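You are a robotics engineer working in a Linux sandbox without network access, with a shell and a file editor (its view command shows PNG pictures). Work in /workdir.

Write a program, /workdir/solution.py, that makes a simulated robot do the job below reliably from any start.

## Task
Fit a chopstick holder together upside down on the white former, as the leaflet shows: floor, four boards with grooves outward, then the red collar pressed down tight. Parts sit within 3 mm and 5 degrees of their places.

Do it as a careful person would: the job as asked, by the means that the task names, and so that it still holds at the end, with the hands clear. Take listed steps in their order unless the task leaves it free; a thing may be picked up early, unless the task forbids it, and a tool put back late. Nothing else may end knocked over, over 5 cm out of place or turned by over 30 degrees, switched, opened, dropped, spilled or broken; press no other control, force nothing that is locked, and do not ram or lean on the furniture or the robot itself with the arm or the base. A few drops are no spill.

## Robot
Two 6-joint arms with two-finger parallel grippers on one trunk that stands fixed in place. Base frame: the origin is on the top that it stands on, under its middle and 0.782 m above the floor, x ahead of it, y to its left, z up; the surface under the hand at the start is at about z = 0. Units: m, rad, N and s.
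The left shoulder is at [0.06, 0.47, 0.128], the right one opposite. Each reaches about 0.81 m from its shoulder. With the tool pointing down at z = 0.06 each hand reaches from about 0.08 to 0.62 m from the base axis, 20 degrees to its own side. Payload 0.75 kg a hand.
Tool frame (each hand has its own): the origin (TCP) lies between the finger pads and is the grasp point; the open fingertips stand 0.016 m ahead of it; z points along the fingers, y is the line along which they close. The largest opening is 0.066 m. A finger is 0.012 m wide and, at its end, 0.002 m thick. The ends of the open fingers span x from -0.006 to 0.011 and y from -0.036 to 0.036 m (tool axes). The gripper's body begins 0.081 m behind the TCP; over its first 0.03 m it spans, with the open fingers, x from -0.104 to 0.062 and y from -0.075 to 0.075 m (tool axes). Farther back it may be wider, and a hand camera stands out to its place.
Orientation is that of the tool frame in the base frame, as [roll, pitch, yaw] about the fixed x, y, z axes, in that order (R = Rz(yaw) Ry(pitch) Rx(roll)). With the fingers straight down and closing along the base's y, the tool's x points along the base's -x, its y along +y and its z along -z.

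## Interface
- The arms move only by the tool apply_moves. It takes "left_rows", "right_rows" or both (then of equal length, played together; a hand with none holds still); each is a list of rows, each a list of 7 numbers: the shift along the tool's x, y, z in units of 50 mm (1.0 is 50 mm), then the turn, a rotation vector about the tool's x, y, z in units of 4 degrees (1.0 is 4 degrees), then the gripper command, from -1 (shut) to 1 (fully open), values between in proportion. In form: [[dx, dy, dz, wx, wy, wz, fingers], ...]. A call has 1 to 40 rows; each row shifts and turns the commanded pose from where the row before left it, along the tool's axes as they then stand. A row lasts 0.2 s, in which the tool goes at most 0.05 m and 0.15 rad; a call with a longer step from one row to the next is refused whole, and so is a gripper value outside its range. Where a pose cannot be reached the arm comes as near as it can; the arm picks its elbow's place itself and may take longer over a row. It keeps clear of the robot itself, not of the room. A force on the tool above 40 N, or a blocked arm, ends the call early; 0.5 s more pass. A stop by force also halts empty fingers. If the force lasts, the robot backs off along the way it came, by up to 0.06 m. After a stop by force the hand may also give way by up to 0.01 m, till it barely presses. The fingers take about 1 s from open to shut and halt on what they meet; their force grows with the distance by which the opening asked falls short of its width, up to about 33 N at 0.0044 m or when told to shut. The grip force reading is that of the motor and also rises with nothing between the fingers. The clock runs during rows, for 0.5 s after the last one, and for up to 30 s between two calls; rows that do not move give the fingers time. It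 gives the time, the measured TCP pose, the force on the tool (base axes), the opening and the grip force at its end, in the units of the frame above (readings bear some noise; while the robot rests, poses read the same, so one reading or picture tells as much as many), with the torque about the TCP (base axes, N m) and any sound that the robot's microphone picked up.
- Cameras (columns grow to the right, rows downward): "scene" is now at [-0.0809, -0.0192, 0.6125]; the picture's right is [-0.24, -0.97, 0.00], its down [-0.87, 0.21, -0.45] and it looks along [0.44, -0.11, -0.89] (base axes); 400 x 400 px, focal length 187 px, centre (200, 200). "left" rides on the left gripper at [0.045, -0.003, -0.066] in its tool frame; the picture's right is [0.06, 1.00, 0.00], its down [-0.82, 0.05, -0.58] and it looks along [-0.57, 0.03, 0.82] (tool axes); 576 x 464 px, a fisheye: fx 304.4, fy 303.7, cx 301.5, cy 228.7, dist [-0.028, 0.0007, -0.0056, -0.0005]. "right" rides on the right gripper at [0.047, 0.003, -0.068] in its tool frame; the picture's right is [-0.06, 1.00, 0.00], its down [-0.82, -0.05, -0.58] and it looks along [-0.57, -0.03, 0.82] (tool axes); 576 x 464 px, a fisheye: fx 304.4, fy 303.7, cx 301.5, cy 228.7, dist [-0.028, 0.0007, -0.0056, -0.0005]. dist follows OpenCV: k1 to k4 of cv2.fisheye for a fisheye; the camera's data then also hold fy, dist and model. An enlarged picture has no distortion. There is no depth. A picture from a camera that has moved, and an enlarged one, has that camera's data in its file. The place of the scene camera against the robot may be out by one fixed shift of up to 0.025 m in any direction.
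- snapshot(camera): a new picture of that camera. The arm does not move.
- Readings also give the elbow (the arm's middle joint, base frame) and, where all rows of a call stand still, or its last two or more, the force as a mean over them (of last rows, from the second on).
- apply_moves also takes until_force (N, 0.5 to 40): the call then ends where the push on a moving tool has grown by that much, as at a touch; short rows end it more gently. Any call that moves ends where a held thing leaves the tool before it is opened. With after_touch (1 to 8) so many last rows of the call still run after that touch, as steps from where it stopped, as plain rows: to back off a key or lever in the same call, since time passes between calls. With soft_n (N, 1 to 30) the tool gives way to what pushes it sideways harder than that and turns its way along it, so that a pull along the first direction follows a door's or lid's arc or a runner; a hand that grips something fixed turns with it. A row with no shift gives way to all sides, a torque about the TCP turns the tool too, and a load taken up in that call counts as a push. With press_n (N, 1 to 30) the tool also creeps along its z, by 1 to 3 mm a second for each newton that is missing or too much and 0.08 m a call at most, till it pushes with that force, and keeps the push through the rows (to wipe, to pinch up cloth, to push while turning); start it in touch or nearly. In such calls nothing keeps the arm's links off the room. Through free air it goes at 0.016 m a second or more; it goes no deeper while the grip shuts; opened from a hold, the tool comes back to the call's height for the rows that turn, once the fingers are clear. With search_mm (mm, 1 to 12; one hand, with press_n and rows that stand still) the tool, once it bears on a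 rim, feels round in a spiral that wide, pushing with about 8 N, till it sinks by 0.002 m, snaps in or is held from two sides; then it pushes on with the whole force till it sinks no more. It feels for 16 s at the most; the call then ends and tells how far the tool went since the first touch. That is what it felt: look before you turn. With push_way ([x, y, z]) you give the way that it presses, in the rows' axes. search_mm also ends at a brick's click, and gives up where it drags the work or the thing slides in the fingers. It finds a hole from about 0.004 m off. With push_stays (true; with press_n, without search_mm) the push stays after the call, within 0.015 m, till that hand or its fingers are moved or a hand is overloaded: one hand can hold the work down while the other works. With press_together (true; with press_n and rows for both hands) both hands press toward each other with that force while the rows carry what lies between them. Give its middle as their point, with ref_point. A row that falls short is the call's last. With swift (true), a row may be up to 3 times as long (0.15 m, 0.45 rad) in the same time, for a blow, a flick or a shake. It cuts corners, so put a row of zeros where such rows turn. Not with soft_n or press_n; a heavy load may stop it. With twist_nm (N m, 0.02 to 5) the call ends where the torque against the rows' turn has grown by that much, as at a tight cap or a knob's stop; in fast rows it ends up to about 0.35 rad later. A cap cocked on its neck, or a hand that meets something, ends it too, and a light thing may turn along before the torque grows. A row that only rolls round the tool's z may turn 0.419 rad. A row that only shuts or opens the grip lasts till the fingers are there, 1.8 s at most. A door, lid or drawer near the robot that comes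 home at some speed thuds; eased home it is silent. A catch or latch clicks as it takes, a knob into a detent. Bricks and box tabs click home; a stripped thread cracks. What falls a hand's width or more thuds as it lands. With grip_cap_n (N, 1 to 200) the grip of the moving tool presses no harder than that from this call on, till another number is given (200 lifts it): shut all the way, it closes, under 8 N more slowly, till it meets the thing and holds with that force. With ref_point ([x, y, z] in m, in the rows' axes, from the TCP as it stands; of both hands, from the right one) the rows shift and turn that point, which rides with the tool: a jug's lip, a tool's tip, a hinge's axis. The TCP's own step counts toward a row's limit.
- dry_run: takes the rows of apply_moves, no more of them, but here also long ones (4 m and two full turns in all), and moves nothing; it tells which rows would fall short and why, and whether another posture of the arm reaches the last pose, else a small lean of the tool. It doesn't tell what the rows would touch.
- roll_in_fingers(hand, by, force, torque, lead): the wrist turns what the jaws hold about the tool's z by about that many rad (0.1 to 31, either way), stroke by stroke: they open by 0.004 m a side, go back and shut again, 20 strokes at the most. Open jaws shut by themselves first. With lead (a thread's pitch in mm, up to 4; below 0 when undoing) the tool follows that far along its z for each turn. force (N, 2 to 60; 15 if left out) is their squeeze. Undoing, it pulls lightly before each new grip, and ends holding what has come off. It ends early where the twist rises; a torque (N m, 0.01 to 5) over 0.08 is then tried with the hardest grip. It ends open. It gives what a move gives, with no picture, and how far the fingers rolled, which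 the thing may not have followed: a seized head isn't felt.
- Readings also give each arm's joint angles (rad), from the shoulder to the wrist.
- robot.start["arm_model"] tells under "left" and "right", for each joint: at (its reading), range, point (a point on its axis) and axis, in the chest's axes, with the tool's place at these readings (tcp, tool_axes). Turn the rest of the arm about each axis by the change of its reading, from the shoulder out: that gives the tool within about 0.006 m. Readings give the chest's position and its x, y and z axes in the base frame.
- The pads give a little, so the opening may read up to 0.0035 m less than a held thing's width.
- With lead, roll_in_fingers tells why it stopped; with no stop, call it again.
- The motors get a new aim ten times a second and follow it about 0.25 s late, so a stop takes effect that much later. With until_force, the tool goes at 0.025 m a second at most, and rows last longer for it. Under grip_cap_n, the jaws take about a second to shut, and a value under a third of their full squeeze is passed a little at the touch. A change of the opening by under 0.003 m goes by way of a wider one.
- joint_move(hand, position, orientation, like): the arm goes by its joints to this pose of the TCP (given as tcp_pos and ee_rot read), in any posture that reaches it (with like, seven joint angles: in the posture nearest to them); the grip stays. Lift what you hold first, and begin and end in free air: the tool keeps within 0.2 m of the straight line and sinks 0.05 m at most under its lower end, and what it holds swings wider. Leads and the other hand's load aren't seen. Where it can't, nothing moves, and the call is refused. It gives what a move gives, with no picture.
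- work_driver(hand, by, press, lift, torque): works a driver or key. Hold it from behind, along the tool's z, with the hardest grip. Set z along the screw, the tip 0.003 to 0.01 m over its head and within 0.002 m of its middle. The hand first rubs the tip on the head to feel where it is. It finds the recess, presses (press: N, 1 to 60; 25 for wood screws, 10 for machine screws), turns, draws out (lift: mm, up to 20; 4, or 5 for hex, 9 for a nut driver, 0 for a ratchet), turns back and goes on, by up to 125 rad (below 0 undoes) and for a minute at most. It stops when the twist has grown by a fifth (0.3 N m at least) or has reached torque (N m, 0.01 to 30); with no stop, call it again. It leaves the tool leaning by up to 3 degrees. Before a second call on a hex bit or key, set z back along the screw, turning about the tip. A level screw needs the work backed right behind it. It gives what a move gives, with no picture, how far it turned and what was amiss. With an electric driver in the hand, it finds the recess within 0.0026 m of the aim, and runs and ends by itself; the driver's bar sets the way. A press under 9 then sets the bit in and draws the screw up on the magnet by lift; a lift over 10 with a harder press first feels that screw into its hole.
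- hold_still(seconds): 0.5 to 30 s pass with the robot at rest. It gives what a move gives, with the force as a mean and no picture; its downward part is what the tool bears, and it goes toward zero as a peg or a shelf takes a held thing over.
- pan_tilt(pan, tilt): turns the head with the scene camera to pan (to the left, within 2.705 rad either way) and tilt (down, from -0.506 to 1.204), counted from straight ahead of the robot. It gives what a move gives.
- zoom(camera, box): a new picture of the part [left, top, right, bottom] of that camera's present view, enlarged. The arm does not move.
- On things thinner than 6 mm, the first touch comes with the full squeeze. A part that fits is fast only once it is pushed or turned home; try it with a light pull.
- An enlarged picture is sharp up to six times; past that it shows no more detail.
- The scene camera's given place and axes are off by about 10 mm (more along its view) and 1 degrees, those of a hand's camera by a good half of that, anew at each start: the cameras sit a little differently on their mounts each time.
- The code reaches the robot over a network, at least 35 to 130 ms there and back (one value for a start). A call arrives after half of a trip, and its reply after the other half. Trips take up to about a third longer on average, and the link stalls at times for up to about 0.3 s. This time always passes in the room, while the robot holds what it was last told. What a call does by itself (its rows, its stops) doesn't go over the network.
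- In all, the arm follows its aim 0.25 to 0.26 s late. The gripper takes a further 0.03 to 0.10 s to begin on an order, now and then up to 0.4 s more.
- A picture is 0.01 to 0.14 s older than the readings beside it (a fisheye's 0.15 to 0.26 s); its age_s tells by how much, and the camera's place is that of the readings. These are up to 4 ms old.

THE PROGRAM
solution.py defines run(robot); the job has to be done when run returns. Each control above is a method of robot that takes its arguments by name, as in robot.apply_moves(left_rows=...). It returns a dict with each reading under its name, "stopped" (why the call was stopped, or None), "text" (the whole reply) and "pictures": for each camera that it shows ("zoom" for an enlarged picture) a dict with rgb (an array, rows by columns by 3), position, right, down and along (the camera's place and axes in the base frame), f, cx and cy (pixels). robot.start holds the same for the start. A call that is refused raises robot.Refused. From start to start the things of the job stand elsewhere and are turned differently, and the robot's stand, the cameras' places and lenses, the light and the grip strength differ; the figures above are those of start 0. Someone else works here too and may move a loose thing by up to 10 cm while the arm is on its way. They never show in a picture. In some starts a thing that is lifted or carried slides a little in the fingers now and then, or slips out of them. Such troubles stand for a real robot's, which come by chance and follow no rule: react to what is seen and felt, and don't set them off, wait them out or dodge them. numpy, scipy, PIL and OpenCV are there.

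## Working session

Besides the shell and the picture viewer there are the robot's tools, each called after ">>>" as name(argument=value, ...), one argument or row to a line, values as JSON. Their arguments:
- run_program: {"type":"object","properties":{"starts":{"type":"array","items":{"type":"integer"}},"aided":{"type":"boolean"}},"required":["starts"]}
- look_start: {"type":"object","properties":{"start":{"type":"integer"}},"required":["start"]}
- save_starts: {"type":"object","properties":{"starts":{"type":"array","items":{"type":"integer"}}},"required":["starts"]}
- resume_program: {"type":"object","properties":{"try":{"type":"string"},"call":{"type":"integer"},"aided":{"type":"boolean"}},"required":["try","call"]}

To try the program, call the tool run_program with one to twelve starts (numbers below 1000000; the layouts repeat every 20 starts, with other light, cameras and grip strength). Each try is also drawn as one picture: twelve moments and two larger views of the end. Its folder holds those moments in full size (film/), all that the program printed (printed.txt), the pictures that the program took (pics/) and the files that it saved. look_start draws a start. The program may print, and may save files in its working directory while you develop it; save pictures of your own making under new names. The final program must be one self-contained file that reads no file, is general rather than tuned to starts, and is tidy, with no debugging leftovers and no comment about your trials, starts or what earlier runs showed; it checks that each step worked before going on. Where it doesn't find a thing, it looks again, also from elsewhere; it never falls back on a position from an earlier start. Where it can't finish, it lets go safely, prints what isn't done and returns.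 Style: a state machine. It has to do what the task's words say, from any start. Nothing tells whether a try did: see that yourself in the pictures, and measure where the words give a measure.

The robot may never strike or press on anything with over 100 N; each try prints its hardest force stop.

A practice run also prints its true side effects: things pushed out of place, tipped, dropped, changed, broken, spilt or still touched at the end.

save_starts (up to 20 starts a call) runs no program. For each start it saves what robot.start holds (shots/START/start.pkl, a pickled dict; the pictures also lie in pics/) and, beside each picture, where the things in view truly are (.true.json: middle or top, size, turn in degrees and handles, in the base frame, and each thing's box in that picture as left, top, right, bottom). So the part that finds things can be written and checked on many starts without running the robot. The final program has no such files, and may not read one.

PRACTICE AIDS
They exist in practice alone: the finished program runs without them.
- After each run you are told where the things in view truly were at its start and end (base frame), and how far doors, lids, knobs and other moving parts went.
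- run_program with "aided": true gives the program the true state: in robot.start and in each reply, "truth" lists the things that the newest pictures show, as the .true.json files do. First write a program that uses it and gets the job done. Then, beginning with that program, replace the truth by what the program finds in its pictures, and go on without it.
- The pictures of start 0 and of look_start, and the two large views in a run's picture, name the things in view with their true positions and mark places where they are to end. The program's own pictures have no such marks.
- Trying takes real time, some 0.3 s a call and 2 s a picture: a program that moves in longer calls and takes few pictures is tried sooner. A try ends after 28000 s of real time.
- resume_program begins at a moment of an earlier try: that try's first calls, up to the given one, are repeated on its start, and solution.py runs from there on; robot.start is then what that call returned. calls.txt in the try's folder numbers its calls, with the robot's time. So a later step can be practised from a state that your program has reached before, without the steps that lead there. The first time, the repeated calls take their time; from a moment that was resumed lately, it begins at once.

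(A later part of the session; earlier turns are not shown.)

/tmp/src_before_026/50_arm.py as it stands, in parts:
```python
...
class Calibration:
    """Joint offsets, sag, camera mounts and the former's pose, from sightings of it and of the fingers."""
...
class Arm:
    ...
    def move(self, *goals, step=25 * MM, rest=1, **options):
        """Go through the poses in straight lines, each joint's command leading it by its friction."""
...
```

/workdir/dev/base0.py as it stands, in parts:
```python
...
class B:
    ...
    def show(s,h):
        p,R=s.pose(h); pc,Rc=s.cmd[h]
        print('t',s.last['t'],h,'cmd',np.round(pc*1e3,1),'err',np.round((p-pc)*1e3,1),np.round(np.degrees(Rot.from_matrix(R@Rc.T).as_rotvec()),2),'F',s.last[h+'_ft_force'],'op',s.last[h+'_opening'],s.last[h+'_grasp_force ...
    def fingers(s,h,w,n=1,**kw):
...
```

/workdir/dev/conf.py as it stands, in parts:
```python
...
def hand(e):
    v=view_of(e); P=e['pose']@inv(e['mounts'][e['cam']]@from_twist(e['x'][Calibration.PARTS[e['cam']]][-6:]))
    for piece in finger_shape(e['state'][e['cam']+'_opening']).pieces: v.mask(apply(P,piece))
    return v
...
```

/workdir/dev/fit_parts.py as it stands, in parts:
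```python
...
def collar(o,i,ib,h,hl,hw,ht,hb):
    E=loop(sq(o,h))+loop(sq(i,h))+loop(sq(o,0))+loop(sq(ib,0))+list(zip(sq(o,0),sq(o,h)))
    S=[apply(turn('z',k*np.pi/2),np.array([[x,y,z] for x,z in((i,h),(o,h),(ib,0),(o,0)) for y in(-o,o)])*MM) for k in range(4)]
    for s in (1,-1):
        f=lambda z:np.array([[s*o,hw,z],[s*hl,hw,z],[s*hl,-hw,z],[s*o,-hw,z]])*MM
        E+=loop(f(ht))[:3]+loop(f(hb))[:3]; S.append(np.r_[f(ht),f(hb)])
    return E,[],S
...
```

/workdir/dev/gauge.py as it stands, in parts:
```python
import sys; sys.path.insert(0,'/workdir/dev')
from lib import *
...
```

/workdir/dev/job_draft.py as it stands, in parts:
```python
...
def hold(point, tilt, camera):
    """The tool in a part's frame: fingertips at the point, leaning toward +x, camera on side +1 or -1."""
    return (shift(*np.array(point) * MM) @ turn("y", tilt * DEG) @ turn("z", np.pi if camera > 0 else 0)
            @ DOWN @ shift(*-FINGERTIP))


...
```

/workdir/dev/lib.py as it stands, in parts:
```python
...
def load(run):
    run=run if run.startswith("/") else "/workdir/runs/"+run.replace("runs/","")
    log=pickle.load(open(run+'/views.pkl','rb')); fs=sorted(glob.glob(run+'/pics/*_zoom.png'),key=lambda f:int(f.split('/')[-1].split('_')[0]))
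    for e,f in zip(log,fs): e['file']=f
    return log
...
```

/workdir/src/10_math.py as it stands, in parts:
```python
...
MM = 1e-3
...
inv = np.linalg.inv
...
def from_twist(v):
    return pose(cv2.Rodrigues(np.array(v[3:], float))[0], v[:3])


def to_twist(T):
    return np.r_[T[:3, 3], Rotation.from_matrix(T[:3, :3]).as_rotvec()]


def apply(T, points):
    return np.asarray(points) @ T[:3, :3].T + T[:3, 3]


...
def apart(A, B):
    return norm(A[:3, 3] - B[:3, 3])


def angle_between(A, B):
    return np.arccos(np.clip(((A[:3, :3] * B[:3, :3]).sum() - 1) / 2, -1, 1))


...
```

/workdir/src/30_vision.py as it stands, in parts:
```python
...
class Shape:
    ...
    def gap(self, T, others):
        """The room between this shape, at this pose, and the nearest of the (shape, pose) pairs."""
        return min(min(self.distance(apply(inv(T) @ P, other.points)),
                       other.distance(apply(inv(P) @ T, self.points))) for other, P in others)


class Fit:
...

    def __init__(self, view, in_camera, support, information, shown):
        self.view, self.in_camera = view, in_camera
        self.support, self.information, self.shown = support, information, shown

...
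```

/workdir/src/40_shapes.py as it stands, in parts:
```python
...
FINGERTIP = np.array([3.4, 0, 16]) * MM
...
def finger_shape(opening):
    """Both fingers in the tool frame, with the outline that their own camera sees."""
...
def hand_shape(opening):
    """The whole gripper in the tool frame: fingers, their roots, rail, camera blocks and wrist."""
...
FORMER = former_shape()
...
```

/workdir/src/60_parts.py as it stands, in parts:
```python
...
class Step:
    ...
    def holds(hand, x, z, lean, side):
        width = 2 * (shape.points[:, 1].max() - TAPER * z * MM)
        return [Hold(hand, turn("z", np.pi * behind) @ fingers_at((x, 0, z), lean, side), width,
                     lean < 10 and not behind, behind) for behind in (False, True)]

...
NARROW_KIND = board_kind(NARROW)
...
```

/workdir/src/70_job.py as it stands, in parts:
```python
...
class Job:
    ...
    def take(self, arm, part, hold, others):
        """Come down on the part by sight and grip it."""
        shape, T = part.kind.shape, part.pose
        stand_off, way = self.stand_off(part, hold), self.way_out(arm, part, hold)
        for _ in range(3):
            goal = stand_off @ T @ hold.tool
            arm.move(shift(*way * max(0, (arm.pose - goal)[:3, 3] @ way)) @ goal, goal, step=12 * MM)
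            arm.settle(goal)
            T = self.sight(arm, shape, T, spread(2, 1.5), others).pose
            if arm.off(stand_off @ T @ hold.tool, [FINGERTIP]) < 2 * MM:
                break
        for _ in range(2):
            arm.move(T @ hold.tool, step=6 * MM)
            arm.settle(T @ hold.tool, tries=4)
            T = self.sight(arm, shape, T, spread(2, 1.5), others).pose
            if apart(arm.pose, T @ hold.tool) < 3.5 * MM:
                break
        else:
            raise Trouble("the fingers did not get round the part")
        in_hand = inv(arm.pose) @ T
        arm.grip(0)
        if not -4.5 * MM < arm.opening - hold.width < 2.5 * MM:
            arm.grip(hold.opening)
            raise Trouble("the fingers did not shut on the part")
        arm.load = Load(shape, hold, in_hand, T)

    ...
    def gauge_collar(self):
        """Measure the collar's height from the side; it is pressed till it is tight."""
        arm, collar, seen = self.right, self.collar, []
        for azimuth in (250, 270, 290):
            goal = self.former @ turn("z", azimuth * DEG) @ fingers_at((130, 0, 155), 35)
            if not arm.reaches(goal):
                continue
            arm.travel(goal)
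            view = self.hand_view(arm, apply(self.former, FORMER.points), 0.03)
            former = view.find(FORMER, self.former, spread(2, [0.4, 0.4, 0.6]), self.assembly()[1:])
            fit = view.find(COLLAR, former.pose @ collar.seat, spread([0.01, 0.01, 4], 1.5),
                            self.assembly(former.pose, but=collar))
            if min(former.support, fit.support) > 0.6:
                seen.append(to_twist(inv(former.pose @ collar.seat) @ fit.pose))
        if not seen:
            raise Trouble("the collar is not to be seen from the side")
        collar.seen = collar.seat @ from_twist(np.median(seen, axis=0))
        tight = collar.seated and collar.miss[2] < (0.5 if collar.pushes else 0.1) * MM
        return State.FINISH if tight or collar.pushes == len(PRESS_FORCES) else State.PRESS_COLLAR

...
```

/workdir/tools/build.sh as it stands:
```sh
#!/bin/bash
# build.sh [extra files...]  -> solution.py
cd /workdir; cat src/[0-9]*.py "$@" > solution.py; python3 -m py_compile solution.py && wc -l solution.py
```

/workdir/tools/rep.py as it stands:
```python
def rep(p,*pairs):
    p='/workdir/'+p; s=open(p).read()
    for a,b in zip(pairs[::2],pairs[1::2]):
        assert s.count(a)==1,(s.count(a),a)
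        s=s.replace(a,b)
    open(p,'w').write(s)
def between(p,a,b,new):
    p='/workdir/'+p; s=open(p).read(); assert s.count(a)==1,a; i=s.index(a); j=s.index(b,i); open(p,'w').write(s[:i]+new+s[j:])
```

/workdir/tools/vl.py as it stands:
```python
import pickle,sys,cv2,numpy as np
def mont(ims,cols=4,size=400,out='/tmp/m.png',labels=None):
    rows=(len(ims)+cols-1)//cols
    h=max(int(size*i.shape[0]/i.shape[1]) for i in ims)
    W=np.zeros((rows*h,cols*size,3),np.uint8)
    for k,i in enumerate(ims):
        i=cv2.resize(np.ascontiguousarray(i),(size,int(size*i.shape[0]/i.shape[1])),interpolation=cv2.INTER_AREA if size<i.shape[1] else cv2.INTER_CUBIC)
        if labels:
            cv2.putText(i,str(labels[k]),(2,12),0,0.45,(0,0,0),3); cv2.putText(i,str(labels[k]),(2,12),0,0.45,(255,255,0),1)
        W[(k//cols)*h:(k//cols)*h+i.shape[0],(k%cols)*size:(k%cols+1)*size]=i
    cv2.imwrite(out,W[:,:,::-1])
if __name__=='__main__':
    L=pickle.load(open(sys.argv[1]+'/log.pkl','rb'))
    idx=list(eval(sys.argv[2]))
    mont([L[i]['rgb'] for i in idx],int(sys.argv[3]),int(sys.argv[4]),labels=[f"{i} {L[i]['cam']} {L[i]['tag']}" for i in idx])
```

View /tmp/m.png

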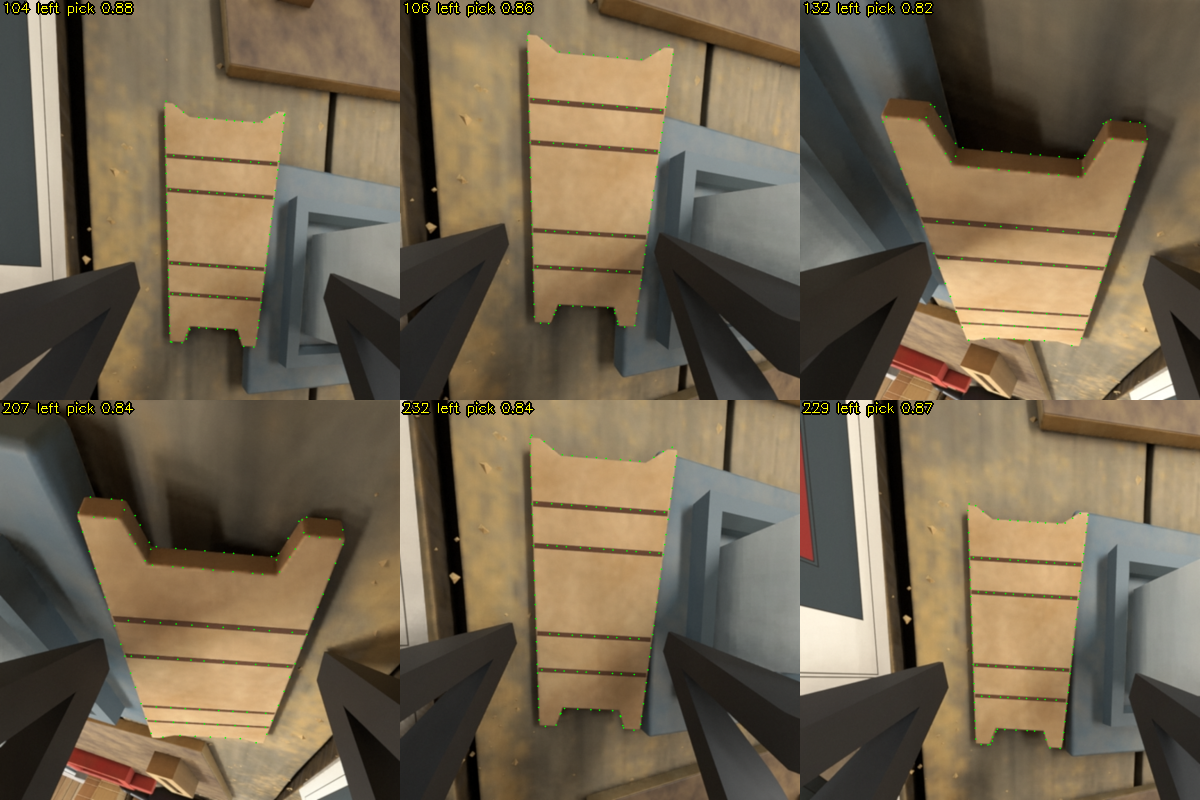

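```bash
cd /workdir/dev && cat > /tmp/blk.py <<'EOF'
import sys; sys.path.insert(0,'/workdir/dev')
from lib import *
log=load('030_start203')
for k in (106,107,132,133,206,207,231,232):
    e=log[k]; P=e['pose']@inv(e['mounts'][e['cam']]@from_twist(e['x'][Calibration.PARTS[e['cam']]][-6:]))
    f=e['fits'][-1]; T=f['pose']@f['in_camera']; op=e['state'][e['cam']+'_opening']
    h=min((h for h in NARROW_KIND.holds if h.hand==e['cam']),key=lambda h:apart(T@h.tool,P)+.05*angle_between(T@h.tool,P))
    G=T@h.tool
    tips=lambda P:[ (apply(inv(e['former'])@P,p[:2]).mean(0)*1e3).round(1) for p in finger_shape(op).pieces]
    print(k,NARROW_KIND.holds.index(h),'tip in part',(apply(inv(T)@P,FINGERTIP)*1e3).round(1),'goal',(apply(h.tool,FINGERTIP)*1e3).round(1),'rot',np.degrees(to_twist(inv(G)@P)[3:]).round(1),'tips',tips(P),'goal tips',tips(G),'gap %.1f'%(hand_shape(op).gap(G,[(FORMER,e['former'])])*1e3),e['state'][e['cam']+'_ft_force'])
EOF
python3 /tmp/blk.py
```

```text
106 12 tip in part [ 3.5  2.8 77.5] goal [-0.6  0.  75. ] rot [ 0.3  0.2 -0. ] tips [array([54.1, -1.3, 18.6]), array([116.6,  -3.5,  -1.4])] goal tips [array([50.2, -3.7, 15.8]), array([112.5,  -6. ,  -4.5])] gap 0.4 [-3.6, 7.0, 9.8]
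107 12 tip in part [ 3.5  3.  77.6] goal [-0.6  0.  75. ] rot [0.3 0.5 0. ] tips [array([54.2, -1.1, 18.5]), array([116.5,  -3.3,  -1.5])] goal tips [array([50.1, -3.5, 15.7]), array([112.3,  -5.9,  -4.5])] gap 0.3 [6.0, -1.3, 15.7]
132 6 tip in part [ 4.1  5.7 77.4] goal [-0.6  0.  75. ] rot [-0.6 -0.5 -1.2] tips [array([118.4,  -4.4,  -1.2]), array([57.6, -3.8, 18.4])] goal tips [array([111.4,  -7.3,  -3.8]), array([50.7, -5.2, 15.7])] gap 0.3 [-9.1, 15.1, 13.2]
133 6 tip in part [ 3.8  4.6 77.8] goal [-0.6  0.  75. ] rot [-0.5 -0.4 -0.1] tips [array([118.4,  -4.5,  -1.3]), array([55.5, -2.7, 18.5])] goal tips [array([112.5,  -7.4,  -4.1]), array([49.8, -5.1, 16. ])] gap -0.1 [3.3, 1.9, 12.1]
206 6 tip in part [ 3.   1.7 76.3] goal [-0.6  0.  75. ] rot [-0.2 -0.2 -0.8] tips [array([122.3,  16.4,  -1.4]), array([61. , 19.3, 16.1])] goal tips [array([119.7,  14.8,  -4.2]), array([58.3, 18.6, 13. ])] gap -2.4 [-0.8, 6.4, 16.3]
207 6 tip in part [ 2.8  1.7 76.3] goal [-0.6  0.  75. ] rot [-0.4 -0.3 -0.7] tips [array([122.3,  16.1,  -1.5]), array([60.9, 19. , 15.8])] goal tips [array([119.6,  14.5,  -4.3]), array([58.3, 18.3, 12.9])] gap -2.5 [-0.2, 8.1, 18.6]
231 12 tip in part [ 3.   1.2 75.9] goal [-0.6  0.  75. ] rot [0.4 0.3 0.4] tips [array([59.6, 21.1, 15.7]), array([123. ,  16.8,  -1.6])] goal tips [array([57.4, 20.1, 13. ]), array([120.7,  16.1,  -5. ])] gap -2.4 [1.2, 0.8, 12.7]
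232 12 tip in part [ 3.   1.1 75.9] goal [-0.6  0.  75. ] rot [0.4 0.4 0.4] tips [array([59.4, 21. , 16. ]), array([123. ,  16.8,  -1.5])] goal tips [array([57.4, 20.1, 13.2]), array([120.9,  16. ,  -4.9])] gap -2.2 [1.9, 0.2, 12.7]
```

```bash
cd /workdir; awk '/^>> gauge_collar/{p=1} p' runs/030_start216/out.txt | grep -E "press z|COLLAR|GAUGE|>>" | cut -c1-110 | sed 's/^ *//' | paste - - | cut -c1-170 | head -60
```

```text
>> gauge_collar  call 726 pic 245 t 1132.3	. pic 245 right COLLAR sup 0.76 d [0.2 0.1 0.9 | 0.4 -1.1 -0.4]
. pic 246 right COLLAR sup 0.85 d [0.0 -0.0 1.6 | -0.0 -0.2 -0.1]	. pic 247 right COLLAR sup 0.75 d [0.2 -0.1 1.0 | -0.6 -1.0 0.4]
GAUGE centre 71.60 [-0.02 -0.99 -0.07] [[0.325, -0.15, 0.072]]	>> press_collar  call 735 pic 248 t 1145.8
press z 137.8 aim 3.4 [1.0, -0.3, 1.7] 0.0659	press z 137.8 aim 12.2 [0.0, -0.5, -0.5] 0.0659
press z 140.8 aim 12.9 [-0.2, -1.0, -2.5] 0.0659	press z 94.7 aim 2.9 [-0.2, 0.6, 1.7] 0.0659
. pic 248 scene COLLAR sup 0.78 d [0.1 0.1 1.2 | 0.4 -0.7 -0.3]	press z 85.6 aim 2.3 [1.2, 1.9, 1.8] 0.0659
press z 84.8 aim 2.2 [1.5, 0.2, 1.7] 0.0659	. pic 249 scene COLLAR sup 0.77 d [0.1 0.1 1.2 | 0.5 -0.7 -0.3]
press z 84.1 aim 2.1 [0.6, 0.9, 1.0] 0.0659	. pic 250 scene COLLAR sup 0.77 d [0.1 0.1 1.2 | 0.5 -0.7 -0.4]
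press z 83.6 aim 1.8 [-0.2, 0.1, 0.8] 0.0659	. pic 251 scene COLLAR sup 0.77 d [0.1 0.1 1.2 | 0.5 -0.6 -0.3]
press z 82.3 aim 2.3 [-0.2, -0.2, 2.1] 0.0659	. pic 252 scene COLLAR sup 0.77 d [0.1 0.1 1.2 | 0.5 -0.7 -0.3]
press z 81.0 aim 2.8 [0.2, 1.7, 2.1] 0.0659	. pic 253 scene COLLAR sup 0.78 d [0.1 0.1 1.2 | 0.6 -0.7 -0.3]
press z 80.6 aim 2.4 [0.8, 0.8, 1.9] 0.0659	. pic 254 scene COLLAR sup 0.78 d [0.1 0.1 1.1 | 0.5 -0.5 -0.3]
press z 80.6 aim 1.6 [0.2, -0.1, 4.5] 0.0659	. pic 255 scene COLLAR sup 0.78 d [0.1 0.1 0.9 | 0.5 -0.4 -0.3]
press z 80.2 aim 1.2 [0.7, -0.5, 5.5] 0.0659	. pic 256 scene COLLAR sup 0.78 d [0.1 0.1 0.6 | 0.6 -0.6 -0.3]
press z 79.9 aim 0.7 [0.6, 0.6, 5.8] 0.0659	. pic 257 scene COLLAR sup 0.78 d [0.1 0.1 0.3 | 0.6 -0.5 -0.3]
press z 147.9 aim 16.4 [-0.1, 1.4, -2.7] 0.0659	>> review  call 761 pic 258 t 1178.0
. pic 258 right COLLAR sup 0.95 d [-0.5 -0.1 1.5 | 0.3 -0.4 -0.1]	. pic 258 right COLLAR sup 0.95 d [-0.5 -0.1 -8.5 | 0.3 -0.4 -0.1]
>> gauge_collar  call 764 pic 259 t 1180.7	. pic 259 right COLLAR sup 0.73 d [0.0 0.0 0.3 | 0.3 -0.3 -0.1]
. pic 260 right COLLAR sup 0.84 d [0.0 0.0 0.5 | -0.0 -0.0 0.0]	. pic 261 right COLLAR sup 0.73 d [0.0 -0.0 0.6 | -0.1 -0.2 0.2]
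GAUGE centre 71.11 [-0.   -0.23  0.02] [[0.325, -0.15, 0.071]]	>> press_collar  call 773 pic 262 t 1194.0
press z 138.0 aim 3.4 [0.7, 1.0, 1.9] 0.0659	press z 96.0 aim 1.7 [0.9, 0.0, 1.3] 0.0659
. pic 262 scene COLLAR sup 0.80 d [0.1 0.1 0.3 | 0.4 -0.5 -0.2]	press z 86.2 aim 1.3 [0.7, 0.5, 1.4] 0.0659
press z 85.0 aim 1.7 [0.1, -0.1, 1.7] 0.0659	. pic 263 scene COLLAR sup 0.81 d [0.1 0.1 0.2 | 0.4 -0.5 -0.2]
press z 83.8 aim 2.1 [-0.1, 0.3, 1.4] 0.0659	. pic 264 scene COLLAR sup 0.80 d [0.1 0.0 0.2 | 0.3 -0.5 -0.2]
press z 83.3 aim 1.8 [0.9, 0.8, 2.5] 0.0659	. pic 265 scene COLLAR sup 0.81 d [0.1 0.0 0.2 | 0.3 -0.5 -0.2]
press z 82.4 aim 1.9 [0.0, -1.4, 2.3] 0.0659	. pic 266 scene COLLAR sup 0.81 d [0.1 0.1 0.3 | 0.4 -0.5 -0.2]
press z 81.9 aim 1.6 [0.9, -0.3, 0.8] 0.0659	. pic 267 scene COLLAR sup 0.81 d [0.1 0.1 0.2 | 0.4 -0.5 -0.2]
press z 80.5 aim 2.2 [0.2, -0.8, 1.1] 0.0659	. pic 268 scene COLLAR sup 0.81 d [0.1 0.1 0.3 | 0.4 -0.5 -0.2]
press z 80.2 aim 1.7 [0.1, 0.1, 1.4] 0.0659	. pic 269 scene COLLAR sup 0.81 d [0.1 0.1 0.3 | 0.3 -0.5 -0.2]
press z 79.8 aim 1.3 [0.6, 0.1, 5.1] 0.0659	. pic 270 scene COLLAR sup 0.80 d [0.0 0.1 0.1 | 0.3 -0.2 -0.2]
press z 79.2 aim 1.1 [0.8, 0.5, 8.1] 0.0659	. pic 271 scene COLLAR sup 0.80 d [0.0 0.0 -0.1 | 0.3 -0.3 -0.2]
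press z 147.8 aim 15.7 [0.1, 0.0, -3.2] 0.0659	>> review  call 797 pic 272 t 1227.5
. pic 272 right COLLAR sup 0.95 d [-0.3 0.1 0.9 | 0.1 0.0 -0.1]	. pic 272 right COLLAR sup 0.95 d [-0.3 0.1 -9.0 | 0.1 0.0 -0.1]
>> gauge_collar  call 800 pic 273 t 1230.3	. pic 273 right COLLAR sup 0.75 d [0.1 0.0 -0.4 | 0.2 -0.4 -0.1]
. pic 274 right COLLAR sup 0.84 d [-0.0 -0.0 0.1 | -0.1 0.2 -0.0]	. pic 275 right COLLAR sup 0.74 d [0.1 -0.1 -0.6 | -0.4 -0.9 0.3]
GAUGE centre 70.20 [-0.11 -0.4  -0.  ] [[0.325, -0.15, 0.07]]	>> finish  call 809 pic 276 t 1244.8
```

```bash
cd /workdir && python3 - <<'EOF'
import sys; sys.path.insert(0,'tools')
from rep import *
rep('src/70_job.py','''        for _ in range(2):
            arm.move(T @ hold.tool, step=6 * MM)''','''        for allowed in (3.5, 8 if part.odd else 3.5):
            arm.move(T @ hold.tool, step=6 * MM)''','''apart(arm.pose, T @ hold.tool) < 3.5 * MM''','''apart(arm.pose, T @ hold.tool) < allowed * MM''',
'''(0.5 if collar.pushes else 0.1)''','''(0.6 if collar.pushes else 0.1)''')
EOF
bash tools/build.sh dev/hooks.py
```

```text
1960 solution.py
```

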